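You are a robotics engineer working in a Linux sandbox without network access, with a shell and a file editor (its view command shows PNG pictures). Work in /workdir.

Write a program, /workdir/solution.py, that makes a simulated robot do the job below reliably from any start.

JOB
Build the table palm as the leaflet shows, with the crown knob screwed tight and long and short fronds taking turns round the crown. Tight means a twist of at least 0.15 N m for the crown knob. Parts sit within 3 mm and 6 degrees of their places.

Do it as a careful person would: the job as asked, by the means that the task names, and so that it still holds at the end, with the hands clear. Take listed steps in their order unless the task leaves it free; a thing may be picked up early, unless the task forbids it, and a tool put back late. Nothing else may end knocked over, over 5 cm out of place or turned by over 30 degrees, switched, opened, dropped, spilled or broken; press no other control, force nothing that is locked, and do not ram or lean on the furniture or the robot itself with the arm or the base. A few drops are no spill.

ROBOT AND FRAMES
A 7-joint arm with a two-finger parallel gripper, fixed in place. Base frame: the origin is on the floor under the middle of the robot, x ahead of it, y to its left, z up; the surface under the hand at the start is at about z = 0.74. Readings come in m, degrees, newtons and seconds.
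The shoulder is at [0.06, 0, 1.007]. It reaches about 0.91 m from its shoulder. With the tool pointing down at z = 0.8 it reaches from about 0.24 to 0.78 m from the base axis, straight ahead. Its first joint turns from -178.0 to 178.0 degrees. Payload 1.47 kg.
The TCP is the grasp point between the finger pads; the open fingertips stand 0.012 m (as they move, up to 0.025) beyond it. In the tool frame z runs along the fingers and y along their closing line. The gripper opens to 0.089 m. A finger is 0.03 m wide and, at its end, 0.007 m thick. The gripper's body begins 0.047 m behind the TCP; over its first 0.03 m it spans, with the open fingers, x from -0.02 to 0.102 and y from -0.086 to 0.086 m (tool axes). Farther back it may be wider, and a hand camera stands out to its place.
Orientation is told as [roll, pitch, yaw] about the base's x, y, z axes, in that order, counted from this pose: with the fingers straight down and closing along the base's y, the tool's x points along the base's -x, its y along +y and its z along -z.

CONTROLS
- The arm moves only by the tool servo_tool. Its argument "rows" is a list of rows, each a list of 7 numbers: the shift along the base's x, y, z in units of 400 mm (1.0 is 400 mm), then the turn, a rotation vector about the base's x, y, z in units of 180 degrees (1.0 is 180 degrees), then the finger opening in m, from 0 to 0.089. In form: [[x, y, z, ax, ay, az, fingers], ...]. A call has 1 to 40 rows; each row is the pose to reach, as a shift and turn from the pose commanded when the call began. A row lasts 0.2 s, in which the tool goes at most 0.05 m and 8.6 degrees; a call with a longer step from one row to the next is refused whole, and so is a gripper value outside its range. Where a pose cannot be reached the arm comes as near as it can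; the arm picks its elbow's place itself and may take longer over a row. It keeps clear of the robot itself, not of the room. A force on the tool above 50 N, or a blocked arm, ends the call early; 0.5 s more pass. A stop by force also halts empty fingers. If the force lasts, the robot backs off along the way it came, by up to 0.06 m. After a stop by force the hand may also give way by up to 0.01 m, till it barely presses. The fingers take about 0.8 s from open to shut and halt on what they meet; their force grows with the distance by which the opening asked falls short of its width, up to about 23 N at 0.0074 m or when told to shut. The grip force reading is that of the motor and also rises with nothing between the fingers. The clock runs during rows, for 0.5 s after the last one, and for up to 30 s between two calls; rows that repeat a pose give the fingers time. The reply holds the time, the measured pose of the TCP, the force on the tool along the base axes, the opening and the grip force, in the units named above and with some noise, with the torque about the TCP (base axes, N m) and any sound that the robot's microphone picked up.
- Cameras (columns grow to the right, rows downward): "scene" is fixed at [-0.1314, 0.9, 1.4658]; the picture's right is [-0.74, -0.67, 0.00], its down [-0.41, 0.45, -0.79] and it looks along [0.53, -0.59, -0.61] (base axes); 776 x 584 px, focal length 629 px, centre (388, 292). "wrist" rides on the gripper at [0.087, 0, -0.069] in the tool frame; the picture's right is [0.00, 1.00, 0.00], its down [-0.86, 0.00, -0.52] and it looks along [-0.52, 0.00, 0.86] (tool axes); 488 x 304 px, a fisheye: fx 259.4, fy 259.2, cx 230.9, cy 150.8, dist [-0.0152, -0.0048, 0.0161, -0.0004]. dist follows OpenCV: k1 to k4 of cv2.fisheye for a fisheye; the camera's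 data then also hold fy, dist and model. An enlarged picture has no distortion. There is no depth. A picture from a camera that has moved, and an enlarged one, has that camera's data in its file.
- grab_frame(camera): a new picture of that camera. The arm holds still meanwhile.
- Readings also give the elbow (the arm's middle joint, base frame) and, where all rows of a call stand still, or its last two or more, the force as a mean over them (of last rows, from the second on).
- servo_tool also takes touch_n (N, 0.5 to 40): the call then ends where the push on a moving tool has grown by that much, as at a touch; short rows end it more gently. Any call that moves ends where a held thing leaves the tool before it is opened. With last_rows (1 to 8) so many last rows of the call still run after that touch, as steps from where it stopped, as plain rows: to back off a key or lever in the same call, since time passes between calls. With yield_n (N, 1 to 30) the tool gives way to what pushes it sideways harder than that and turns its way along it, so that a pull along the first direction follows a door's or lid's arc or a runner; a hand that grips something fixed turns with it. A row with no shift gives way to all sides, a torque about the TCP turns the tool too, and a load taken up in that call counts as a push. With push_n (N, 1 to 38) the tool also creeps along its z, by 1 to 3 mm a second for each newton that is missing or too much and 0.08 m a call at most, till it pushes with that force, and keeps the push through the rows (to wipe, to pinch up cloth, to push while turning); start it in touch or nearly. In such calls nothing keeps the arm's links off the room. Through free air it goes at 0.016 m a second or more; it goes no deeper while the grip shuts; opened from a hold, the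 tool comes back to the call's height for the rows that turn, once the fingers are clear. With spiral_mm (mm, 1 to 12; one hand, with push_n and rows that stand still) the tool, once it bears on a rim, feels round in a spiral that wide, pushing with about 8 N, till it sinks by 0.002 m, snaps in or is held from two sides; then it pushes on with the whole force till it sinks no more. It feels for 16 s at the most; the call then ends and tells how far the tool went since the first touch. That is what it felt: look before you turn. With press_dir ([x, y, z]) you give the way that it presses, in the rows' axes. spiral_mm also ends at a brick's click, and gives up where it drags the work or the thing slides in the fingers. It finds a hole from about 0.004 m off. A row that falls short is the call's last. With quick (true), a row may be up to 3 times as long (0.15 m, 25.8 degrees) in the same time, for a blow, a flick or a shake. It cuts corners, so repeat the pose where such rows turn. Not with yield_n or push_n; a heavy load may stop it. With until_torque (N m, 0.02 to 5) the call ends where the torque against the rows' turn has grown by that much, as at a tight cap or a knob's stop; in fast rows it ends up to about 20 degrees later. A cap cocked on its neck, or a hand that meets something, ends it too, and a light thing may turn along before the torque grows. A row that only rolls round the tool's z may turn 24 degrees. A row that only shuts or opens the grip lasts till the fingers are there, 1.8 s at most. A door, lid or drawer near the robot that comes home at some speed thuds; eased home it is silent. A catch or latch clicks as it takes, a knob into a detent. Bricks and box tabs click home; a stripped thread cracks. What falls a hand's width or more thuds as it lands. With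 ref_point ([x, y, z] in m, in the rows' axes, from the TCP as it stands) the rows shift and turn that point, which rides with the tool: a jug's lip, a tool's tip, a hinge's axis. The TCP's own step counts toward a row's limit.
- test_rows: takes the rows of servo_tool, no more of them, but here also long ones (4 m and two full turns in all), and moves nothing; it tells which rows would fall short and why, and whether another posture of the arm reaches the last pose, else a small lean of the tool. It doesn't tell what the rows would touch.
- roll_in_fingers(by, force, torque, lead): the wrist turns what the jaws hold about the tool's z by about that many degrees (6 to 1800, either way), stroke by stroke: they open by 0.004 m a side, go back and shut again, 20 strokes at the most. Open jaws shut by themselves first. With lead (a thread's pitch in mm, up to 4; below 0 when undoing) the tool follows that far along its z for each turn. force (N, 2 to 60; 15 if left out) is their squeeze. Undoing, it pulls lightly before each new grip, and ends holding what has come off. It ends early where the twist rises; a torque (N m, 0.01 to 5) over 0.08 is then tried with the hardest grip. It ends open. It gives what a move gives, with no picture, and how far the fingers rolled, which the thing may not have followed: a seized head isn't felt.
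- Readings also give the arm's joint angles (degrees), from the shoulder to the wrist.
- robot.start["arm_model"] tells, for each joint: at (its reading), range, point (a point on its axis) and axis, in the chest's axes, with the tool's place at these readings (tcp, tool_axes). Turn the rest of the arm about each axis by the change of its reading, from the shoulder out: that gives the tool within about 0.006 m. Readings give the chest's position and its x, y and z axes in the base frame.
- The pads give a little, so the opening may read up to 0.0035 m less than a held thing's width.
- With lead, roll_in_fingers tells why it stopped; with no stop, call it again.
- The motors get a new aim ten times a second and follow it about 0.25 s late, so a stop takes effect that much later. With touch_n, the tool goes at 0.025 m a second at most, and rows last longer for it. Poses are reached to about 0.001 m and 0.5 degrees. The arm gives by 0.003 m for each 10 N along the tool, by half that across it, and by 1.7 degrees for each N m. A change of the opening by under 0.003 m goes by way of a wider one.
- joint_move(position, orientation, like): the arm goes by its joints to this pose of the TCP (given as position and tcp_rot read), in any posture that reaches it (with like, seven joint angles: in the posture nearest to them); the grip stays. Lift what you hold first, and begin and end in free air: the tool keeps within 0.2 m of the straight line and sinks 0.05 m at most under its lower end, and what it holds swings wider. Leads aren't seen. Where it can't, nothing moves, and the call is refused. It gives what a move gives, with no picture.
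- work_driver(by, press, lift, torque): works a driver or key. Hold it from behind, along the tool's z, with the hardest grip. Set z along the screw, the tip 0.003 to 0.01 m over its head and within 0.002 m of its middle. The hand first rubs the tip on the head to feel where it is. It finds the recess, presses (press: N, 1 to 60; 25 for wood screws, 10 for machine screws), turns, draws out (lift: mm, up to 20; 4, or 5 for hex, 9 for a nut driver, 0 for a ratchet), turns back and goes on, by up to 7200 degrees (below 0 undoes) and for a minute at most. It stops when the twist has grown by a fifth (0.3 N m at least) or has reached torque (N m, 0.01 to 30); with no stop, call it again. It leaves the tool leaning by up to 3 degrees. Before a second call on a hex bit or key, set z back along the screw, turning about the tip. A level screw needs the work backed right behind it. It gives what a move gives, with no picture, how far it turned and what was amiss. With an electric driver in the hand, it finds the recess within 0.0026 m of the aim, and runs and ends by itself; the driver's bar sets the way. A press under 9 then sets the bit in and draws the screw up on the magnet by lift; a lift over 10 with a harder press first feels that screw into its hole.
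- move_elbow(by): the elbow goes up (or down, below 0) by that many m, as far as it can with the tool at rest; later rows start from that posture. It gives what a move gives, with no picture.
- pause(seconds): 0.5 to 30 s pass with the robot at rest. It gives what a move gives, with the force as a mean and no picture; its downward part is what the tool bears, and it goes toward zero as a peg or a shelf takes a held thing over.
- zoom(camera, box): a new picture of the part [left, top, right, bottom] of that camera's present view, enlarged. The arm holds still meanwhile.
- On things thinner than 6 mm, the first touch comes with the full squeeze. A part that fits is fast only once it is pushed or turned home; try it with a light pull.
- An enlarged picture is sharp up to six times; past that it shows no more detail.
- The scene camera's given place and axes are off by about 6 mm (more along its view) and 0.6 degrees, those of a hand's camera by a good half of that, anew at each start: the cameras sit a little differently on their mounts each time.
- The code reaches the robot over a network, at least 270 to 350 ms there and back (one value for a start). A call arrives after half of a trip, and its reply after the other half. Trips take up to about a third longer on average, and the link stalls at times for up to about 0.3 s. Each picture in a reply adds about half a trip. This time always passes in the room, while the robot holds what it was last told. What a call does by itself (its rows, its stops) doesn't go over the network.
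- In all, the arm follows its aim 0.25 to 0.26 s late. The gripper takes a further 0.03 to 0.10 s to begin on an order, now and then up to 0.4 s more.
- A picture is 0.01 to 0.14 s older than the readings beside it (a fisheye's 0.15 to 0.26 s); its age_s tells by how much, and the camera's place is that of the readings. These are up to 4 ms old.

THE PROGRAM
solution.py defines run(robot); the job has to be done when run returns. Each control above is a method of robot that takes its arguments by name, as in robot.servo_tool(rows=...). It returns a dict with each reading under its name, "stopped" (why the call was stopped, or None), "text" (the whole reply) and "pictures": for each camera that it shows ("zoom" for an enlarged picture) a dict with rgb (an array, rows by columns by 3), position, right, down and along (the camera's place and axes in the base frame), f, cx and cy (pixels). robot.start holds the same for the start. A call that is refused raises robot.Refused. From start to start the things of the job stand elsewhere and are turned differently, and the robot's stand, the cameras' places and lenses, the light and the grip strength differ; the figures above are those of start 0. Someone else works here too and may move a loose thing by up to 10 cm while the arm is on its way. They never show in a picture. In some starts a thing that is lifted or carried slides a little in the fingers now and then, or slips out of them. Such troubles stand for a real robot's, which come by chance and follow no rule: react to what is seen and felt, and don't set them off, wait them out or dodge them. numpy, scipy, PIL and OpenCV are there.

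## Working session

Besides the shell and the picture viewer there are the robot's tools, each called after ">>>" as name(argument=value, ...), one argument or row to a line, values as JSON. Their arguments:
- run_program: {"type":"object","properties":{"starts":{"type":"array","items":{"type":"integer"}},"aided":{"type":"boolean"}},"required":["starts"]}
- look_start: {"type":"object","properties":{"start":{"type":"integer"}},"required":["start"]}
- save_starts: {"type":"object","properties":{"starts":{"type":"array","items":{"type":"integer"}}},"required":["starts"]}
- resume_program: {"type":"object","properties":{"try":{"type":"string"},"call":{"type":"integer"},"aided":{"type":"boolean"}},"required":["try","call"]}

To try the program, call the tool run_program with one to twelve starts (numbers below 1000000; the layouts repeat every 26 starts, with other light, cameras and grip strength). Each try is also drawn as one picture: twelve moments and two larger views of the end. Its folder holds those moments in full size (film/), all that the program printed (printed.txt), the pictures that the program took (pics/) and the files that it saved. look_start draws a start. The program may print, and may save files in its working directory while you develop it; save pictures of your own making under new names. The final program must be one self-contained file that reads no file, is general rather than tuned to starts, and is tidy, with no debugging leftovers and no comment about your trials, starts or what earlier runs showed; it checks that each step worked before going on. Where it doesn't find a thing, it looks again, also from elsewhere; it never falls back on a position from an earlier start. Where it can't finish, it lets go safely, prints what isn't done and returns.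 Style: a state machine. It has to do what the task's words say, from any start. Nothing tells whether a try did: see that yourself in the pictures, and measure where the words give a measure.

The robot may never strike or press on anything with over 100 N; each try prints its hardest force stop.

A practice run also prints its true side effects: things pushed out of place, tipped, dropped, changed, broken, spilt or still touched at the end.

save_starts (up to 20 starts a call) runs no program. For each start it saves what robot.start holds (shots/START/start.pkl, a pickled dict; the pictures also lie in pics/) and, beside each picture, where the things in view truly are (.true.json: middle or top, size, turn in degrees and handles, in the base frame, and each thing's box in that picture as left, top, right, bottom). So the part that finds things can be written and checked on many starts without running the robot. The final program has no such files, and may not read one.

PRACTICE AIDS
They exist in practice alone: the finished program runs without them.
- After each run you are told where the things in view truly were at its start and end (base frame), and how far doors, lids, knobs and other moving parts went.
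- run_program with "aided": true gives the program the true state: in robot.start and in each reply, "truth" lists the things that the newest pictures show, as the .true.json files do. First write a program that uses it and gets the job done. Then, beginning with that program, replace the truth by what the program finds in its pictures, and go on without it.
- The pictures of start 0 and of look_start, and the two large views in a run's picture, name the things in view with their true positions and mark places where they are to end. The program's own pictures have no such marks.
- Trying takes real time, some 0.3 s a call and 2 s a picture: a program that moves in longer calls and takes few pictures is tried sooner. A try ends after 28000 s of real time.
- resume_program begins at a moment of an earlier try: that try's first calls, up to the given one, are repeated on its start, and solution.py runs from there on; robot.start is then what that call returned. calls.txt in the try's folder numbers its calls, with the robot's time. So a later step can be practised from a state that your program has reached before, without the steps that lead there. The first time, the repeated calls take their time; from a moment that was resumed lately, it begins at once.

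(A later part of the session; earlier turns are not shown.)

```bash
cd /workdir; ls; ls src dev runs | head -100; wc -l src/*.py
```

```text
dev
pics
runs
shots
solution.py
src
start0
dev:
a.txt
b.txt
build.py
c2.py
cal0.py
cal1.py
col.py
core0.py
dbg.py
ext.py
fm.py
fr_long_24.npy
fr_long_26.npy
fr_short_24.npy
fr_short_26.npy
frfit.py
inst.pkl
inst_long.pkl
inst_short.pkl
kin1.py
kin2.py
l.txt
l4.txt
lib0.py
mont.py
mounts.pkl
off.py
pix.npy
pk.npy
rectlib.py
s.txt
s4.txt
scene0.pkl
scene1.pkl
scene10.pkl
scene11.pkl
scene12.pkl
scene2.pkl
scene3.pkl
scene4.pkl
scene5.pkl
scene6.pkl
scene8.pkl
scene9.pkl
shape_long_24.npy
shape_long_25.npy
shape_long_26.npy
shape_short_24.npy
site0.pkl
site1.pkl
site10.pkl
site11.pkl
site12.pkl
site2.pkl
site3.pkl
site4.pkl
site5.pkl
site6.pkl
site8.pkl
site9.pkl
sol.py
t1.py
t10.py
t11.py
t12.py
t13.py
t14.py
t2.py
t3.py
t4.py
t5.py
t6.py
t7.py
t8.py
t9.py
trace.py
v1.py
v2.py
v3.py
x_collect.py
x_probe.py

runs:
002_start9
003_start0
004_start0
005_start0
006_start0
007_start1
008_start0
009_start11
009_start2
009_start4
009_start9
010_start0
010_start9
011_start0
011_start1
011_start10
  264 src/a_core.py
   93 src/b_view.py
  221 src/c_fit.py
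  139 src/d_find.py
  322 src/e_parts.py
  101 src/f_site.py
  205 src/g_plan.py
  238 src/h_arm.py
  437 src/i_job.py
 2020 total
```

```bash
cd /workdir; cat src/a_core.py src/b_view.py
```

```text
"""Builds the table palm: trunk, coconut ring, crown, knob, then the long and the short fronds.

Lengths are in metres and angles in degrees. A pose is a 4 x 4 matrix in the base frame.
"""
import functools
import itertools

import cv2
import numpy as np
from scipy.optimize import least_squares
from scipy.spatial import cKDTree
from scipy.spatial.transform import Rotation


class Trouble(Exception):
    """A step did not work; the state machine retries it."""


class Lost(Trouble):
    """Something is not where it was; the state machine looks over the whole table again."""


# ---------------------------------------------------------------- poses

X, Y, Z = np.eye(3)
TOOL_DOWN = np.diag([-1.0, 1.0, -1.0])


def unit(v):
    v = np.asarray(v, float)
    return v / np.maximum(np.linalg.norm(v, axis=-1, keepdims=True), 1e-12)


def heading(azimuth, rise=0.0):
    a, r = np.radians([azimuth, rise])
    return np.array([np.cos(a) * np.cos(r), np.sin(a) * np.cos(r), np.sin(r)])


def azimuth_of(v):
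    return np.degrees(np.arctan2(v[1], v[0]))


def wrap(angle):
    return (angle + 180.0) % 360.0 - 180.0


def angle_between(a, b):
    return np.degrees(np.arccos(np.clip(unit(a) @ unit(b), -1, 1)))


def pose(rotation=None, place=(0, 0, 0)):
    T = np.eye(4)
    if rotation is not None:
        T[:3, :3] = rotation
    T[:3, 3] = place
    return T


def spin(rotvec):
    return cv2.Rodrigues(np.radians(np.asarray(rotvec, float)))[0]


def rotvec_of(rotation):
    return Rotation.from_matrix(rotation).as_rotvec(degrees=True)


def frame(z, x):
    """The rotation with this z axis whose x axis is nearest to x."""
    z = unit(z)
    x = unit(x - z * (x @ z))
    return np.column_stack([x, np.cross(z, x), z])


def upright(T, place):
    """The pose T set straight by the least turn and brought to this place."""
    axis = np.cross(T[:3, 2], Z)
    return pose(spin(angle_between(T[:3, 2], Z) * unit(axis)) @ T[:3, :3], place)


def inverse(T):
    return pose(T[:3, :3].T, -T[:3, :3].T @ T[:3, 3])


def apply(T, points):
    return np.asarray(points) @ T[:3, :3].T + T[:3, 3]


def shifted(T, by):
    return pose(T[:3, :3], T[:3, 3] + by)


def gap(A, B):
    """The distance and the angle between two poses."""
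    cosine = (np.trace(A[:3, :3].T @ B[:3, :3]) - 1) / 2
    return np.linalg.norm(A[:3, 3] - B[:3, 3]), np.degrees(np.arccos(np.clip(cosine, -1, 1)))


def blend(A, B, share):
    turn = spin(share * rotvec_of(B[:3, :3] @ A[:3, :3].T))
    return pose(turn @ A[:3, :3], A[:3, 3] + share * (B[:3, 3] - A[:3, 3]))


def circle(radius, z=0.0, count=48):
    a = np.linspace(0, 2 * np.pi, count, endpoint=False)
    return np.column_stack([radius * np.cos(a), radius * np.sin(a), np.full(count, z)])


def grid(xs, ys, zs):
    return np.stack(np.meshgrid(xs, ys, zs, indexing="ij"), -1).reshape(-1, 3).astype(float)


# ---------------------------------------------------------------- the arm and the hand

CAMERA = pose(frame(np.array([-0.5171, 0, 0.8559]), Y), [0.0867, 0, -0.0691])
WIDE_OPEN = 0.089


def finger_tip(opening):
    """How far the fingertips stand beyond the TCP."""
    return np.interp(opening, [0, 0.02, 0.036, 0.055, 0.075, 0.089], [0.025, 0.0247, 0.0236, 0.021, 0.0165, 0.012])


@functools.lru_cache(256)
def hand_boxes(opening):
    """The hand as boxes in the tool frame: their lower corners and their upper corners."""
    h, tip = opening / 2, finger_tip(opening)
    finger = [(0.015, h, h + 0.007, tip - 0.039, tip),
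              (0.008, h + 0.007, h + 0.014, tip - 0.040, tip - 0.007),
              (0.014, h + 0.004, h + 0.018, tip - 0.072, tip - 0.039),
              (0.009, h + 0.018, h + 0.028, tip - 0.072, tip - 0.046),
              (0.009, h + 0.028, h + 0.040, tip - 0.080, tip - 0.055),
              (0.007, 0.040, 0.054 + 0.375 * opening, -0.085, tip - 0.060)]
    body = [(-0.022, 0.031, 0.051, -0.078, -0.047), (-0.030, 0.035, 0.051, -0.115, -0.078),
            (-0.040, 0.040, 0.052, -0.200, -0.115), (-0.057, -0.030, 0.017, -0.120, -0.079),
            (0.035, 0.080, 0.008, -0.125, -0.084), (0.074, 0.103, 0.016, -0.098, -0.060)]
    boxes = [((-x, y0, z0), (x, y1, z1)) for x, a, b, z0, z1 in finger for y0, y1 in ((a, b), (-b, -a))]
    boxes += [((x0, -y, z0), (x1, y, z1)) for x0, x1, y, z0, z1 in body]
    return np.array(boxes).transpose(1, 0, 2)


@functools.lru_cache(256)
def hand_corners(opening):
    low, high = hand_boxes(opening)
    return low[:, None] + grid((0, 1), (0, 1), (0, 1)) * (high - low)[:, None]


class Kinematics:
    """The arm's joints, as the robot describes them at the start."""

    def __init__(self, start):
        model = start["arm_model"]
        chest = pose(np.array(start["chest axes"]).T, start["chest position"])
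        self.zero = np.array(model["at"])
        self.low, self.high = np.array(model["range"]).T + [[4], [-4]]
        self.points = apply(chest, model["point"])
        self.axes = unit(np.array(model["axis"]) @ chest[:3, :3].T)
        self.home = chest @ pose(np.array(model["tool_axes"]).T, model["tcp"])
        self.home[:3, :3] = frame(self.home[:3, 2], self.home[:3, 0])
        self.shoulder = self.points[1]

    def forward(self, joints):
        """The tool's pose, and a point on each joint's axis with that axis."""
        R, t = np.eye(3), np.zeros(3)
        points, axes = np.empty((7, 3)), np.empty((7, 3))
        for i, change in enumerate(joints - self.zero):
            points[i], axes[i] = R @ self.points[i] + t, R @ self.axes[i]
            R = R @ spin(self.axes[i] * change)
            t = points[i] - R @ self.points[i]
        return pose(R, t) @ self.home, points, axes

    def solve(self, goal, seed, relax=0.0):
        """Joints near the seed that reach the goal, or None. relax draws the elbow upright."""
        joints = np.array(seed, float)
        for count in range(40):
            T, points, axes = self.forward(joints)
            turn = cv2.Rodrigues(goal[:3, :3] @ T[:3, :3].T)[0].ravel()
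            error = np.r_[goal[:3, 3] - T[:3, 3], 0.3 * turn]
            pull = relax if count < 10 else 0.0
            if not pull and np.linalg.norm(error) < 2e-4:
                return joints
            J = np.vstack([np.cross(axes, T[:3, 3] - points).T, 0.3 * axes.T])
            wish = -pull * np.radians(joints) * [0, 0, 1, 0, 0.3, 0, 0]
            step = np.degrees(wish + J.T @ np.linalg.solve(J @ J.T + 1e-4 * np.eye(6), error - J @ wish))
            joints += step * min(1.0, 25 / max(np.abs(step).max(), 1e-9))
            joints[:6] = np.clip(joints[:6], self.low[:6], self.high[:6])
        return None

    def posture(self, goal):
        """A natural posture for the goal, elbow up and the wrist within its range, or None."""
        bearing = azimuth_of(goal[:3, 3] - self.shoulder)
        for swing in (0, 35, -35):
            seed = np.array([bearing - swing, 0, swing, 120, 0, 60, 0.0])
            level = self.forward(seed)[0]
            seed[6] = azimuth_of(level[:3, :3].T @ frame(level[:3, 2], goal[:3, 0])[:, 0])
            joints = self.solve(goal, seed, relax=0.0 if swing else 0.4)
            if joints is None:
                return None
            joints[6] = wrap(joints[6])
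            if self.low[6] < joints[6] < self.high[6]:
                return joints
        return None

    def strain(self, joints):
        """0 for a comfortable posture, rising to about 1 at the end of a joint or with the arm stretched out."""
        room = np.minimum(joints - self.low, self.high - joints).min()
        return max(1 - room / 15, 0) + max(1 - joints[3] / 35, 0)

    def is_easy(self, goal):
        joints = self.posture(goal)
        return joints is not None and self.strain(joints) < 0.9

    def links(self, joints):
        """Centres of balls that cover the arm from the elbow to the wrist. Near its base the arm minds itself."""
        points = self.forward(joints)[1]
        balls = np.vstack([np.linspace(points[3], points[4], 7), np.linspace(points[4], points[6], 3)[1:]])
        return balls[np.linalg.norm(balls[:, :2] - self.shoulder[:2], axis=1) > 0.165]


class Obstacles:
    """Points to keep clear of, each with a margin of its own.

    floor gives the height of the ground under points; canopy gives a height that is safe even if things were moved.
    """
    LINK_RADIUS = 0.058

    def __init__(self, clouds, floor, canopy):
        self.points = np.vstack([points for points, _ in clouds])
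        self.margins = np.concatenate([np.zeros(len(points)) + margin for points, margin in clouds])
        self.tree = cKDTree(self.points)
        self.floor, self.canopy = floor, canopy

    def within(self, centre, radius):
        near = np.linalg.norm(self.points - centre, axis=1) < radius
        return Obstacles([(self.points[near], self.margins[near]), (centre[None] - Z, 0.0)], self.floor, self.canopy)

    def hand(self, tool, opening, sweep=0.0):
        """The least distance of the hand, as it comes so far along its fingers. Its tips may go close to the ground."""
        corners = apply(tool, hand_corners(opening).reshape(-1, 3))
        heights = corners[:, 2] - self.floor(corners)
        clear = min(heights[16:].min(), max(heights[:16].min(), 6 * heights[:16].min() - 0.003), 0.03)
        x, y, z = np.float32(tool[:3, :3].T @ (self.points - tool[:3, 3]).T)
        y = np.abs(y)
        near = (z < 0.055) & (z > -0.29) & (y < 0.11) & (x < 0.135) & (x > -0.09) & ((z < -0.015) | (np.abs(x) < 0.045))
        if clear > 0 and near.any():
            low, high = hand_boxes(opening)
            low, high = np.float32(low - sweep * Z)[high[:, 1] > 0], np.float32(high)[high[:, 1] > 0]
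            beyond = [np.maximum(low[:, [i]] - v[near], v[near] - high[:, [i]]) for i, v in enumerate((x, y, z))]
            distance = np.sqrt(sum(np.maximum(b, 0) ** 2 for b in beyond)) + np.minimum(np.maximum.reduce(beyond), 0)
            clear = min(clear, (distance.min(0) - self.margins[near]).min())
        return clear

    def cloud(self, points, radius=0.0):
        distance, nearest = self.tree.query(points, distance_upper_bound=radius + 0.06)
        distance -= np.append(self.margins, 0)[nearest]
        return np.minimum(distance, points[:, 2] - self.floor(points)).min(initial=1.0) - radius

    def hides(self, eye, target, radius):
        """The share of a ball round the target that things between it and the eye cover."""
        depth = np.linalg.norm(target - eye)
        local = (self.points - eye) @ frame(target - eye, X + 0.1 * Y)
        local = local[(local[:, 2] > 0.02) & (local[:, 2] < depth - 0.035)]
        seen = local[:, :2] * depth / local[:, 2:]
        cells = np.floor(seen[np.linalg.norm(seen, axis=1) < radius] / radius * 3)
        return len(np.unique(cells, axis=0)) / 32


# ---------------------------------------------------------------- pictures

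class CameraSetup:
    """How the wrist camera really sits on its mount, and the gains that take out its colour cast."""

    def __init__(self):
        self.mount = np.eye(4)
        self.gains = np.ones(3, np.float32)
        self.offsets = []

    def place(self, picture, tool):
        """The pose of an enlarged picture in the frame that the tool's readings are given in."""
        self.offsets.append(np.array(picture["position"]) - apply(tool, CAMERA[:3, 3]))
        return pose(frame(np.array(picture["along"]), np.array(picture["right"])), picture["position"])


class View:
    """An undistorted picture with the pose of its camera and of the hand."""

    def __init__(self, picture, camera, tool, opening):
        self.raw = np.asarray(picture["rgb"])[..., :3]
        self.size = self.raw.shape[1::-1]
        self.focal = picture["f"]
        self.centre = np.array([picture["cx"], picture["cy"]]) - 0.5
        self.camera, self.tool, self.opening = camera, tool.copy(), opening
        self.told = camera.place(picture, tool)
        self.update()

    def update(self):
        """Takes on the camera's present calibration."""
        told = shifted(self.told, -np.median(self.camera.offsets, axis=0))
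        body = pose(self.tool[:3, :3] @ CAMERA[:3, :3], told[:3, 3])
        self.pose = body @ self.camera.mount @ inverse(body) @ told
        self.eye = self.pose[:3, 3]
        self.cache = {}

    def cached(self, name, make):
        if name not in self.cache:
            self.cache[name] = make()
        return self.cache[name]

    def project(self, points):
        local = (np.asarray(points) - self.eye) @ self.pose[:3, :3]
        return local[..., :2] / np.maximum(local[..., 2:], 0.005) * self.focal + self.centre

    def rays(self, pixels):
        flat = (np.asarray(pixels, float) - self.centre) / self.focal
        return unit(np.concatenate([flat, np.ones(flat.shape[:-1] + (1,))], -1) @ self.pose[:3, :3].T)

    def on_level(self, pixels, z):
        rays = self.rays(pixels)
        return self.eye + rays * (z - self.eye[2]) / np.minimum(rays[..., 2:], -1e-3)

    def plan(self, image, corner, step, size):
        """The image as it falls on a level plane: columns run along x from the corner, rows along y."""
        lens = np.array([[self.focal, 0, self.centre[0]], [0, self.focal, self.centre[1]], [0, 0, 1]])
        warp = lens @ self.pose[:3, :3].T @ np.column_stack([step * X, step * Y, np.array(corner) - self.eye])
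        return cv2.warpPerspective(image, warp, tuple(size), flags=cv2.WARP_INVERSE_MAP | cv2.INTER_LINEAR)

    def sample(self, image, pixels):
        flat = np.float32(pixels).reshape(1, -1, 2)
        parts = [cv2.remap(image, flat[:, i:i + 30000], None, cv2.INTER_LINEAR)[0] for i in range(0, flat.shape[1], 30000)]
        return np.concatenate(parts).reshape(np.shape(pixels)[:-1] + image.shape[2:])

    def draw(self, hulls, grow=0):
        """A mask of what these convex bodies cover."""
        mask = np.zeros(self.size[::-1], np.uint8)
        if len(hulls):
            points, ends = np.vstack(hulls), np.cumsum([0] + [len(hull) for hull in hulls])
            pixels = self.project(points).clip(-9999, 9999).round().astype(np.int32)
            ahead = np.maximum.reduceat((points - self.eye) @ self.pose[:3, 2], ends[:-1]) > 0.01
            for first, last in zip(ends[:-1][ahead], ends[1:][ahead]):
                cv2.fillConvexPoly(mask, cv2.convexHull(pixels[first:last]), 1)
        return cv2.dilate(mask, np.ones((2 * grow + 1,) * 2, np.uint8)) > 0

    @property
    def rgb(self):
        return self.cached("rgb", lambda: cv2.GaussianBlur(self.raw.astype(np.float32), (0, 0), 0.6) * self.camera.gains)

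    @property
    def free(self):
        """1 where the hand is not in the way."""
        return self.cached("free", lambda: np.float32(~self.draw(apply(self.tool, hand_corners(self.opening)[:16]), 3)))

    @property
    def tint(self):
        """Green against red and green against blue, as logarithms."""
        def make():
            red, green, blue = cv2.split(np.log(self.rgb + 6))
            return green - red, green - blue
        return self.cached("tint", make)
```

```bash
cd /workdir; cat src/h_arm.py; cat src/i_job.py | head -330
```

```text
# ---------------------------------------------------------------- moving and looking

class Arm:
    """Moves the robot, keeps track of its commanded pose and takes its pictures."""
    ROW_SHIFT, ROW_TURN = 0.045, 8.2

    def __init__(self, robot):
        self.robot = robot
        self.joints_model = Kinematics(robot.start)
        self.lens = robot.start["pictures"]["wrist"]
        self.camera = CameraSetup()
        self.read(robot.start)
        self.aim = self.tool.copy()
        self.opening = WIDE_OPEN
        self.load = None

    def read(self, reply):
        self.reply = reply
        self.tool = pose(Rotation.from_euler("xyz", reply["tcp_rot"], degrees=True).as_matrix() @ TOOL_DOWN,
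                         reply["position"])
        self.joints = np.array(reply["joint angles"], float)
        self.width = reply["opening"]
        self.force = np.array(reply.get("mean force", reply["wrist_force"]), float)
        return reply

    def command(self, name, **arguments):
        """Calls a control that moves the tool in its own way."""
        try:
            self.read(getattr(self.robot, name)(**arguments))
        except self.robot.Refused as refusal:
            raise Trouble(f"{name} was refused: {refusal}")
        self.aim = self.tool.copy()
        if self.load is not None and (self.width < 0.003 or "held thing left" in (self.reply["stopped"] or "")):
            self.load = None
            raise Lost("the part has slipped out of the fingers")
        return self.reply

    def follow(self, poses, opening=None, **options):
        """Runs the tool through the poses, a row each. Returns why it stopped early, or None."""
        if opening is not None:
            self.opening = float(np.clip(opening, 0, WIDE_OPEN))
        for first in range(0, len(poses), 40):
            part = poses[first:first + 40]
            rows = [[*((T[:3, 3] - self.aim[:3, 3]) / 0.4), *(rotvec_of(T[:3, :3] @ self.aim[:3, :3].T) / 180),
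                     self.opening] for T in part]
            stopped = self.command("servo_tool", rows=np.round(rows, 6).tolist(), **options)["stopped"]
            if stopped:
                return stopped
            distance, angle = gap(self.tool, part[-1])
            if "push_n" in options or "yield_n" in options or distance > 0.008 or angle > 4:
                continue
            if np.linalg.norm(self.force) > 2.5:
                self.aim = part[-1].copy()
            elif distance < 0.0016 and angle < 0.8:
                self.aim = blend(part[-1], self.tool, 0.3)
        return None

    def line(self, goal, step=ROW_SHIFT, rest=0, **options):
        """A straight move. Returns why it stopped early, or None."""
        distance, angle = gap(self.aim, goal)
        count = int(max(distance / step, angle / self.ROW_TURN)) + 1
        return self.follow([blend(self.aim, goal, (i + 1) / count) for i in range(count)] + [goal] * rest, **options)

    def settle(self, goal):
        for _ in range(2):
            distance, angle = gap(self.tool, goal)
            if distance < 0.0006 and angle < 0.35:
                break
            self.line(goal, rest=1)

    def grip(self, opening):
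        self.follow([self.aim] * 2, opening)

    def outline(self):
        """Points of the hand and its load, in the tool frame."""
        corners = hand_corners(self.width).reshape(-1, 3)
        return corners if self.load is None else np.vstack([corners, self.load])

    def clearance(self, obstacles, tool, joints=None):
        """The least distance of the hand, its load and the arm from the obstacles."""
        clear = obstacles.hand(tool, self.width)
        if self.load is not None:
            clear = min(clear, obstacles.cloud(apply(tool, self.load)))
        if joints is not None:
            clear = min(clear, obstacles.cloud(self.joints_model.links(joints), obstacles.LINK_RADIUS))
        return clear

    def raised(self, tool, joints, height):
        """Joints that lift the tool to this height, drawing it in where the reach ends."""
        if tool[2, 3] >= height:
            return joints
        inward = unit((self.joints_model.shoulder - tool[:3, 3]) * [1, 1, 0])
        for draw in (0, 0.04, 0.09, 0.15):
            found = self.joints_model.solve(shifted(tool, Z * (height - tool[2, 3]) + inward * draw), joints)
            if found is not None:
                return found
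        return None

    def rows_along(self, corners):
        """Joints and poses along straight lines in joint space, as far apart as rows may be."""
        path, last = [], self.aim
        for a, b in zip(corners, corners[1:]):
            done = 0.0
            while done < 1 and np.abs(b - a).max() > 1e-6:
                share = min(1 - done, 14 / np.abs(b - a).max())
                while True:
                    joints = a + (done + share) * (b - a)
                    tool = self.joints_model.forward(joints)[0]
                    distance, angle = gap(last, tool)
                    excess = max(distance / self.ROW_SHIFT, angle / self.ROW_TURN)
                    if excess <= 1:
                        break
                    share *= 0.97 / excess
                path.append((joints, tool))
                done, last = done + share + 1e-9, tool
        return path

    def route(self, goal, posture, obstacles):
        """The lowest way to the goal that keeps clear of the obstacles, or None."""
        now = self.joints_model.solve(self.aim, self.joints)
        if now is None:
            now = self.joints
        ends = [(T, self.clearance(obstacles, T)) for T in (self.aim, goal)]

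        def is_clear(joints, tool):
            need = min([0.025] + [clear - 0.002 + 0.15 * gap(T, tool)[0] for T, clear in ends])
            return self.clearance(obstacles, tool, joints) >= need

        def is_high(tool):
            points = apply(tool, self.outline())
            return (points[:, 2] > obstacles.canopy(points)).all()

        short = gap(self.aim, goal)[0] < 0.05
        for wary, height in itertools.product((not short, False), (0, 0.89, 0.94, 1.0, 1.04, 1.08, 1.13, 1.2)):
            corners = [now, self.raised(self.aim, now, height), self.raised(goal, posture, height), posture]
            if any(corner is None for corner in corners):
                continue
            if wary and not all(is_high(self.joints_model.forward(joints)[0]) for joints in np.linspace(*corners[1:3], 9)):
                continue
            path = self.rows_along(corners)
            halves = [((a[0] + b[0]) / 2, blend(a[1], b[1], 0.5)) for a, b in zip(path, path[1:])]
            if all(is_clear(*point) for point in path + halves):
                return [tool for _, tool in path] + [goal]
        return None

    def travel(self, goal, obstacles):
        """Goes to the goal round the obstacles. Returns False where it finds no way."""
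        posture = self.joints_model.posture(goal)
        if posture is None:
            return False
        for attempt in range(3):
            path = self.route(goal, posture, obstacles)
            if path is None:
                return False
            stopped = self.follow(path)
            if not stopped and 0.003 < gap(self.tool, goal)[0] < 0.015:
                self.follow([self.aim])
                self.line(goal, rest=1)
            distance, angle = gap(self.tool, goal)
            if distance < 0.004 and angle < 2:
                return True
            if stopped and np.linalg.norm(self.force) > 8:
                self.line(shifted(self.aim, 0.03 * unit(self.force)))
                raise Trouble("the hand met something on its way")
            if attempt < 2:
                self.change_posture(attempt)
        return False

    def change_posture(self, thoroughly):
        """Frees an arm that has run into the end of a joint."""
        posture = self.joints_model.posture(self.tool)
        if thoroughly and posture is not None and self.tool[2, 3] > 1.1:
            angles = Rotation.from_matrix(self.tool[:3, :3] @ TOOL_DOWN).as_euler("xyz", degrees=True)
            self.command("joint_move", position=self.tool[:3, 3].tolist(), orientation=angles.tolist(),
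                         like=posture.tolist())
        else:
            self.command("move_elbow", by=0.15)

    def pixel(self, tool, target):
        """Where the target lies in the fisheye picture, and how far away."""
        ray = apply(inverse(tool @ CAMERA), target)
        off_axis = np.arctan2(np.hypot(*ray[:2]), ray[2])
        return self.lens["f"] * off_axis * unit(ray[:2]) + [self.lens["cx"], self.lens["cy"]], np.linalg.norm(ray)

    def shoot(self, target, radius):
        """An enlarged wrist picture of a ball round the target."""
        self.follow([self.aim])
        centre, distance = self.pixel(self.tool, target)
        size = np.array(self.lens["rgb"].shape[1::-1])
        half = max(self.lens["f"] * np.arctan2(radius, distance), 30)
        centre = np.clip(centre, [half, 12], size - [half, 12])
        reach = np.minimum(half, np.minimum(centre, size - centre))
        try:
            reply = self.robot.zoom(camera="wrist", box=np.r_[centre - reach, centre + reach].round().astype(int).tolist())
        except self.robot.Refused as refusal:
            raise Trouble(f"zoom was refused: {refusal}")
        return View(reply["pictures"]["zoom"], self.camera, self.tool, self.width)

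    def eye_pose(self, target, eye, side, bearing=17.0):
        """The tool pose with the camera at the eye, on this side of the hand, and the target clear of the fingers."""
        out, ray = heading(side), target - eye
        pitch = np.degrees(np.arctan2(ray @ out, -ray[2])) + bearing
        rotation = frame(heading(side, pitch - 90), out)
        return pose(rotation, eye - rotation @ CAMERA[:3, 3])

    def look(self, target, radius, obstacles, distance=0.28, slant=20, apart=()):
        """Goes to the nearest pose with a free view of the target and takes a picture.

        The line of sight leans by about the slant and differs from those of the views in apart.
        """
        own = hand_corners(self.width)[:12].reshape(-1, 3)
        own = unit((own if self.load is None else np.vstack([own, self.load])) - CAMERA[:3, 3])
        size = np.array(self.lens["rgb"].shape[1::-1])
        outward = azimuth_of(target - self.joints_model.shoulder)
        sides = [azimuth_of(self.aim[:3, 0])] + [outward + turn for turn in range(-135, 136, 45)]
        options = []
        for around, (further, lean) in itertools.product(range(0, 360, 30), ((0, 1), (0.1, 1), (0.04, 1.6), (0.06, 0.5))):
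            direction = heading(outward + around, 90 - slant * lean)
            spread = min([angle_between(direction, view.eye - target) for view in apart] + [90])
            eye = target + (distance + further) * direction
            cost = 60 * obstacles.hides(eye, target, radius / 2) + 30 * further + 5 * abs(lean - 1) + max(1.6 * slant - spread, 0)
            for side, bearing in itertools.product(sides, (17, 28)):
                tool = self.eye_pose(target, eye, side, bearing)
                spot, _ = self.pixel(tool, target)
                ray = unit(apply(inverse(tool), target) - CAMERA[:3, 3])
                free = np.arccos((own @ ray).max()) * (distance + further) / radius
                if (spot > 25).all() and (spot < size - 25).all():
                    shift, turn = gap(self.aim, tool)
                    options.append((cost + max(shift / 0.06, turn / 11) + abs(wrap(side - outward)) / 40
                                    + 60 * max(0.8 - free, 0), tool))
        tools = (tool for _, tool in sorted(options, key=lambda option: option[0])
                 if self.clearance(obstacles, tool) > 0.025 and self.joints_model.is_easy(tool))
        for tool in itertools.islice(tools, 8):
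            if self.travel(tool, obstacles):
                return self.shoot(target, radius)
        raise Trouble("no place to look from")


# ---------------------------------------------------------------- the job

class Job:
    """The state machine. Each state is a method that returns the next one, or None at the end."""
    STEPS = TRUNK + [KNOB] + [LONG] * 4 + [SHORT] * 4
    TIGHT = 0.25

    def __init__(self, robot):
        self.arm = Arm(robot)
        self.site = Site(TABLE_HEIGHT, self.arm.joints_model.shoulder)
        self.calibrated, self.must_look = False, True
        self.views, self.failed_holds, self.passed_over = [], [], []
        self.part = self.plan = self.deliver = self.in_hand = None
        self.surveys = self.setbacks = 0

    def run(self):
        state = self.survey
        while state is not None:
            try:
                state = state()
            except Trouble as trouble:
                print(f"{state.__name__}: {trouble}")
                self.setbacks += 1
                self.must_look |= isinstance(trouble, Lost)
                if state in (self.give_up, self.finish):
                    return
                state = self.give_up if self.setbacks > 12 else self.recover

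    # ---- getting to know the table

    def survey(self):
        """Takes pictures of the whole table, from other places each time."""
        arm, site = self.arm, self.site
        base, offset = site.shoulder * [1, 1, 0] + site.table * Z, (0, 9, -9)[self.surveys % 3]
        stops = [(azimuth, 0.36, 0.42) for azimuth in (75, 44, 11, -22, -55)]
        stops += [(azimuth, 0.66, 0.58) for azimuth in (-45, -23, -1, 21, 43, 65)]
        if arm.tool[1, 3] < 0:
            stops = stops[4::-1] + stops[:4:-1]
        self.surveys += 1
        self.views, obstacles = [], site.obstacles()
        arm.grip(WIDE_OPEN)
        for azimuth, seen, eye in stops:
            out = heading(azimuth + offset)
            tool = arm.eye_pose(base + seen * out, base + (eye + 0.004 * offset) * out + 0.47 * Z, azimuth + offset, 24)
            if arm.travel(tool, obstacles):
                self.views.append(arm.shoot(base + seen * out, 0.27))
        self.update_views()
        pot = find_pot(self.views, site.table + POT_HEIGHT)
        if pot is None:
            raise Lost("the pot is not in sight")
        if not self.calibrated:
            site.pot = pot
            return self.calibrate
        pot = fit_pot(self.views, pot, 0.002, site.covers()[1:])
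        if pot is None:
            raise Lost("the pot has not stayed in one place")
        site.move_pot(pot)
        return self.map_table

    def update_views(self):
        for view in self.views:
            view.update()

    def calibrate(self):
        """Looks at the gravel from all round, to learn how the camera sits and how high the table is."""
        arm, site = self.arm, self.site
        centre = site.pot[:3, 3]
        balance(arm.camera, self.views, centre)
        self.update_views()
        site.leaflet = find_leaflet(self.views, site.table)
        outward, obstacles, views = azimuth_of(centre - site.shoulder), site.obstacles(), []
        for side, around, slant, distance, bearing in (
                (0, 0, 14, 0.34, 17), (0, 80, 35, 0.34, 17), (90, 90, 28, 0.34, 28), (90, 180, 25, 0.5, 17),
                (0, 180, 18, 0.42, 22), (-90, 180, 25, 0.5, 17), (-90, -90, 28, 0.34, 28), (0, -80, 35, 0.34, 17)):
            tool = arm.eye_pose(centre, centre + distance * heading(outward + around, 90 - slant), outward + side, bearing)
            if arm.clearance(obstacles, tool) > 0.01 and arm.travel(tool, obstacles):
                views.append(arm.shoot(centre, 0.085))
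        for view in views:
            view.update()
        gravel = calibrate(arm.camera, views, centre)
        if gravel is None:
            raise Lost("the pictures of the gravel do not agree")
        site.pot[2, 3], site.table = gravel, gravel - POT_HEIGHT
        balance(arm.camera, views, centre)
        for view in views:
            view.update()
        pot = fit_pot(views, site.pot)
        if pot is None:
            raise Lost("the pot's rim is not in sight")
        site.pot, self.calibrated = pot, True
        self.update_views()
        return self.map_table

    def map_table(self):
        """Finds the boards and the loose parts in the survey's pictures."""
        site, views = self.site, self.views
        site.loose = []
        leaflet, rack = find_leaflet(views, site.table), find_board(views, site.table, RACK_BOARD, HOLDERS)
        site.leaflet = site.leaflet if leaflet is None else leaflet
        site.rack = site.rack if rack is None else rack
        boards = [(site.rack, RACK_BOARD), (find_board(views, site.table, PARTS_BOARD), PARTS_BOARD)]
        site.boards = [(T, size) for T, size in boards if T is not None]
        site.loose = find_rings(views, site, Field(*WORK_AREA, 0.0015))
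        covers = site.covers()
        site.loose += find_knobs(views, site, Field(*WORK_AREA, 0.002), covers)
        site.loose += find_fronds(views, site, Field(*WORK_AREA, 0.004), covers)
        self.passed_over, self.must_look = [], False
        return self.measure_crown if any(part.kind is KNOB for part in site.built) else self.choose

    def measure_crown(self):
        """Finds how the crown stands and is turned, once the knob holds it."""
        arm, site = self.arm, self.site
        crown, obstacles, views = site.crown(), site.obstacles(), []
        for _ in range(3):
            views.append(arm.look(apply(crown.pose, CROWN.height * Z), 0.05, obstacles, 0.24, 14, views))
        T = fit_crown(views, crown.pose, site.covers(crown), search=True)
        if T is None:
            raise Lost("the crown's slots are not in sight")
        crown.pose = T
        return self.choose

    # ---- picking a part up

    def choose(self):
        """Takes the next step of the leaflet and a part for it, the handiest first."""
        site = self.site
        if len(site.built) == len(self.STEPS):
            return self.finish
        kind = self.STEPS[len(site.built)]
        parts = [part for part in site.loose if part.kind is kind and part not in self.passed_over]
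        if not parts:
            raise Lost(f"no {kind.name} is in sight and in reach")
        self.part = min(parts, key=lambda part: np.linalg.norm(part.middle - self.arm.tool[:3, 3]) - 3 * part.pose[2, 2]
                        - (site.holder_of(part) is not None))
        return self.inspect

    def inspect(self):
        """Looks closely at the part and plans what to do with it."""
        arm, site, part = self.arm, self.site, self.part
        obstacles, self.views = site.obstacles(), []
        for _ in range(2 if isinstance(part.kind, Frond) else 1):
            self.views.append(arm.look(part.middle, self.span(part), obstacles, 0.28, 25, self.views))
        self.refine(self.views)
        planner = Planner(arm, site, part, self.failed_holds)
        for plan, self.deliver in self.ways(planner):
            self.plan = plan()
            if self.plan is not None:
                return self.pick
        self.passed_over.append(part)
        return self.choose

    def ways(self, planner):
        """What can be done with the part, the most direct first: how to plan it and the state that does it."""
        part = self.part
        if part.kind is KNOB:
            ways = [(planner.to_screw, self.screw)]
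        elif not isinstance(part.kind, Frond):
            ways = [(planner.to_thread, self.thread)]
        elif part.pose[2, 2] < -0.3:
            ways = [(planner.to_turn_over, self.turn_over)]
        elif abs(part.pose[2, 1]) > 0.7:
            ways = [(planner.to_park, self.park)]
        else:
            ways = [(planner.to_plant, self.plant), (planner.to_park, self.park)]
        return ways + [(planner.to_move, self.set_down)]

    @staticmethod
    def span(part):
        return np.linalg.norm(np.ptp(part.kind.points, axis=0)) / 2 + 0.012

    def refine(self, views):
        found = refit(views, self.part, self.site)
        if found is None:
            raise Lost(f"the {self.part.kind.name} is not where it was")
        self.part.pose = found.pose

    def pick(self):
        """Checks once more that the part is still there, grips it and lifts it."""
        arm, site, part, hold = self.arm, self.site, self.part, self.plan.hold
        self.failed_holds.append(part.pose @ hold.grasp)
        arm.opening = self.plan.opening
        if not arm.travel(backed(part.pose @ hold.grasp, Planner.APPROACH), site.obstacles()):
            raise Trouble(f"there is no way to the {part.kind.name}")
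        view = arm.shoot(part.middle, self.span(part))
        if not still_there(view, part, site):
            raise Lost(f"the {part.kind.name} has been moved")
        self.refine(self.views + [view])
        tool = part.pose @ hold.grasp
        arm.line(backed(tool, 0.04))
        if arm.line(tool, step=0.005, touch_n=4) and gap(arm.tool, tool)[0] > 0.002:
            arm.line(backed(tool, Planner.APPROACH))
            raise Trouble(f"the fingers met something before the {part.kind.name}")
        arm.settle(tool)
        self.in_hand = inverse(arm.tool) @ part.pose
        self.in_hand[1, 3] = inverse(hold.grasp)[1, 3]
        arm.grip(0.0)
        if not -0.004 < arm.width - hold.width < 0.006 or arm.width < 0.004:
            arm.grip(self.plan.opening)
            arm.line(backed(tool, Planner.APPROACH))
            raise Trouble(f"the fingers have no proper hold of the {part.kind.name}")
        site.loose.remove(part)
        arm.load = apply(self.in_hand, part.kind.cloud)
        arm.line(shifted(arm.aim, 0.024 * Z), step=0.008)
        arm.line(shifted(arm.aim, 0.025 * Z))
        return self.deliver

    # ---- carrying and letting go

    def tool_for(self, goal):
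        return goal @ inverse(self.in_hand)

    def carry(self, goal, above):
        if not self.arm.travel(shifted(self.tool_for(goal), above * Z), self.site.obstacles()):
            raise Trouble(f"there is no way to where the {self.part.kind.name} is to go")

    def load_bodies(self):
        return self.part.kind.bodies(self.arm.tool @ self.in_hand)

    def check_load(self):
        """Looks how the part really sits in the fingers."""
        arm = self.arm
        held = Part(self.part.kind, arm.tool @ self.in_hand)
        view = arm.shoot(held.middle, self.span(held))
        self.in_hand = inverse(arm.tool) @ fit_in_hand(view, held, self.site)
        arm.load = apply(self.in_hand, held.kind.cloud)

    def check_pot(self):
        """Makes sure that the pot still stands where it did, and takes its place afresh."""
        arm, site = self.arm, self.site
        view = arm.shoot(site.pot[:3, 3], 0.09)
        pot = fit_pot([view], site.pot, covers=self.load_bodies() + site.covers()[1:])
        if pot is None:
            raise Lost("the pot is not where it was")
        site.move_pot(pot)

    def lower_onto(self, tool, touch, spiral):
        """Lowers the load to this pose of the tool, feeling round for the hole if it catches on a rim."""
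        arm = self.arm
        for attempt in range(3):
            if not arm.line(tool, step=0.004, touch_n=touch) or arm.tool[2, 3] - tool[2, 3] < 0.004:
                return
            arm.follow([arm.aim] * 2, push_n=6, spiral_mm=spiral + attempt, press_dir=[0, 0, -1])
            tool = pose(arm.aim[:3, :3], [*arm.aim[:2, 3], tool[2, 3]])
        arm.line(shifted(arm.aim, 0.03 * Z), step=0.01)
        raise Trouble(f"the {self.part.kind.name} does not go in")

    def let_go(self, spare, away):
        """Opens the fingers and draws the hand away. The part keeps the pose in which it was held."""
        arm = self.arm
        self.part.pose, arm.load = arm.tool @ self.in_hand, None
        arm.grip(arm.width + spare)
        arm.line(shifted(arm.aim, 0.02 * unit(away)), step=0.01)
        arm.line(shifted(arm.aim, away - 0.02 * unit(away)))

    def step_done(self, T):
        self.part.pose = T
        self.site.built.append(self.part)
        self.failed_holds, self.passed_over, self.setbacks = [], [], 0

    # ---- the steps of the leaflet

    def thread(self):
        """Leads a part of the trunk down the rod, as far as the hand has room."""
        arm, site = self.arm, self.site
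        self.carry(self.plan.goal, 0.025)
        self.check_load()
        self.check_pot()
        goal = upright(arm.tool @ self.in_hand, site.pot[:3, 3] + Site.ROD_LENGTH * Z)
        above, obstacles = self.tool_for(goal), site.obstacles()
        arm.line(shifted(above, 0.005 * Z))
        arm.settle(shifted(above, 0.005 * Z))
        depths = np.arange(goal[2, 3] - site.seat(), 0, -0.002)
        depth = next((d for d in depths if obstacles.hand(shifted(above, -d * Z), arm.width) > 0.005), 0.03)
        self.lower_onto(shifted(above, -depth * Z), touch=3, spiral=3)
        self.let_go(0.014, (depth + 0.045) * Z)
        return self.check_trunk

    def check_trunk(self):
        """Sees that the part has come to rest on the one before."""
        arm, site, kind = self.arm, self.site, self.part.kind
        seated = pose(self.part.pose[:3, :3], [*site.pot[:2, 3], site.seat()])
        seated, top, views = upright(seated, seated[:3, 3]), apply(seated, kind.height * Z), []
        for attempt in range(3):
            views.append(arm.look(top, 0.05, site.obstacles(), 0.28, 35, views) if attempt else arm.shoot(top, 0.05))
            T = fit_edges(views, kind.rims, seated, SHIFT, (0.002, 0.001), stiffness=np.array([2, 2, 0.05]))[0]
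            if gap(T, seated)[0] < 0.0025 and edge_score(views, kind.rims, T) > 0.65:
                self.step_done(seated)
                return self.choose
        raise Lost(f"the {kind.name} is not seen on the trunk")

    def screw(self):
        """Sets the knob on the stud and turns it till it is tight."""
        arm, site = self.arm, self.site
        self.carry(self.plan.goal, 0.025)
        self.check_load()
        self.check_pot()
        goal = upright(arm.tool @ self.in_hand, site.pot[:3, 3] + Site.ROD_LENGTH * Z)
        above = self.tool_for(goal)
        arm.line(shifted(above, 0.004 * Z))
        arm.settle(shifted(above, 0.004 * Z))
        self.lower_onto(shifted(above, -0.008 * Z), touch=2, spiral=3)
        self.part.pose, arm.load = arm.tool @ self.in_hand, None
        return self.tighten

    def tighten(self):
        arm, site = self.arm, self.site
        for _ in range(6):
            if "twist" in (arm.command("roll_in_fingers", by=900, force=20, torque=self.TIGHT, lead=1)["stopped"] or ""):
                break
        else:
            raise Trouble("the knob does not come tight")
        arm.opening = arm.width
        arm.grip(KNOB.width + 0.02)
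        arm.line(shifted(arm.aim, 0.07 * Z))
        seated = pose(None, [*site.pot[:2, 3], site.seat()])
        views = [arm.look(apply(seated, KNOB.middle), 0.04, site.obstacles(), 0.24, 50)]
        T, overlap, _ = fit_outline(views, KNOB, seated, SHIFT, (0.002, 0.001, 0.0005), brassiness, (), np.array([3, 3, 0.02]))
        if overlap < 0.7 or abs(T[2, 3] - seated[2, 3]) > 0.0025:
            raise Lost("the knob is not seen down on the crown")
        self.step_done(seated)
        return self.measure_crown

    def push_home(self, goal, force):
        """Sets the tab of the frond in the hand into a slot."""
        arm = self.arm
        tool = self.tool_for(goal)
        arm.line(shifted(tool, (Frond.TAB + 0.003) * Z))
        arm.settle(shifted(tool, (Frond.TAB + 0.003) * Z))
```

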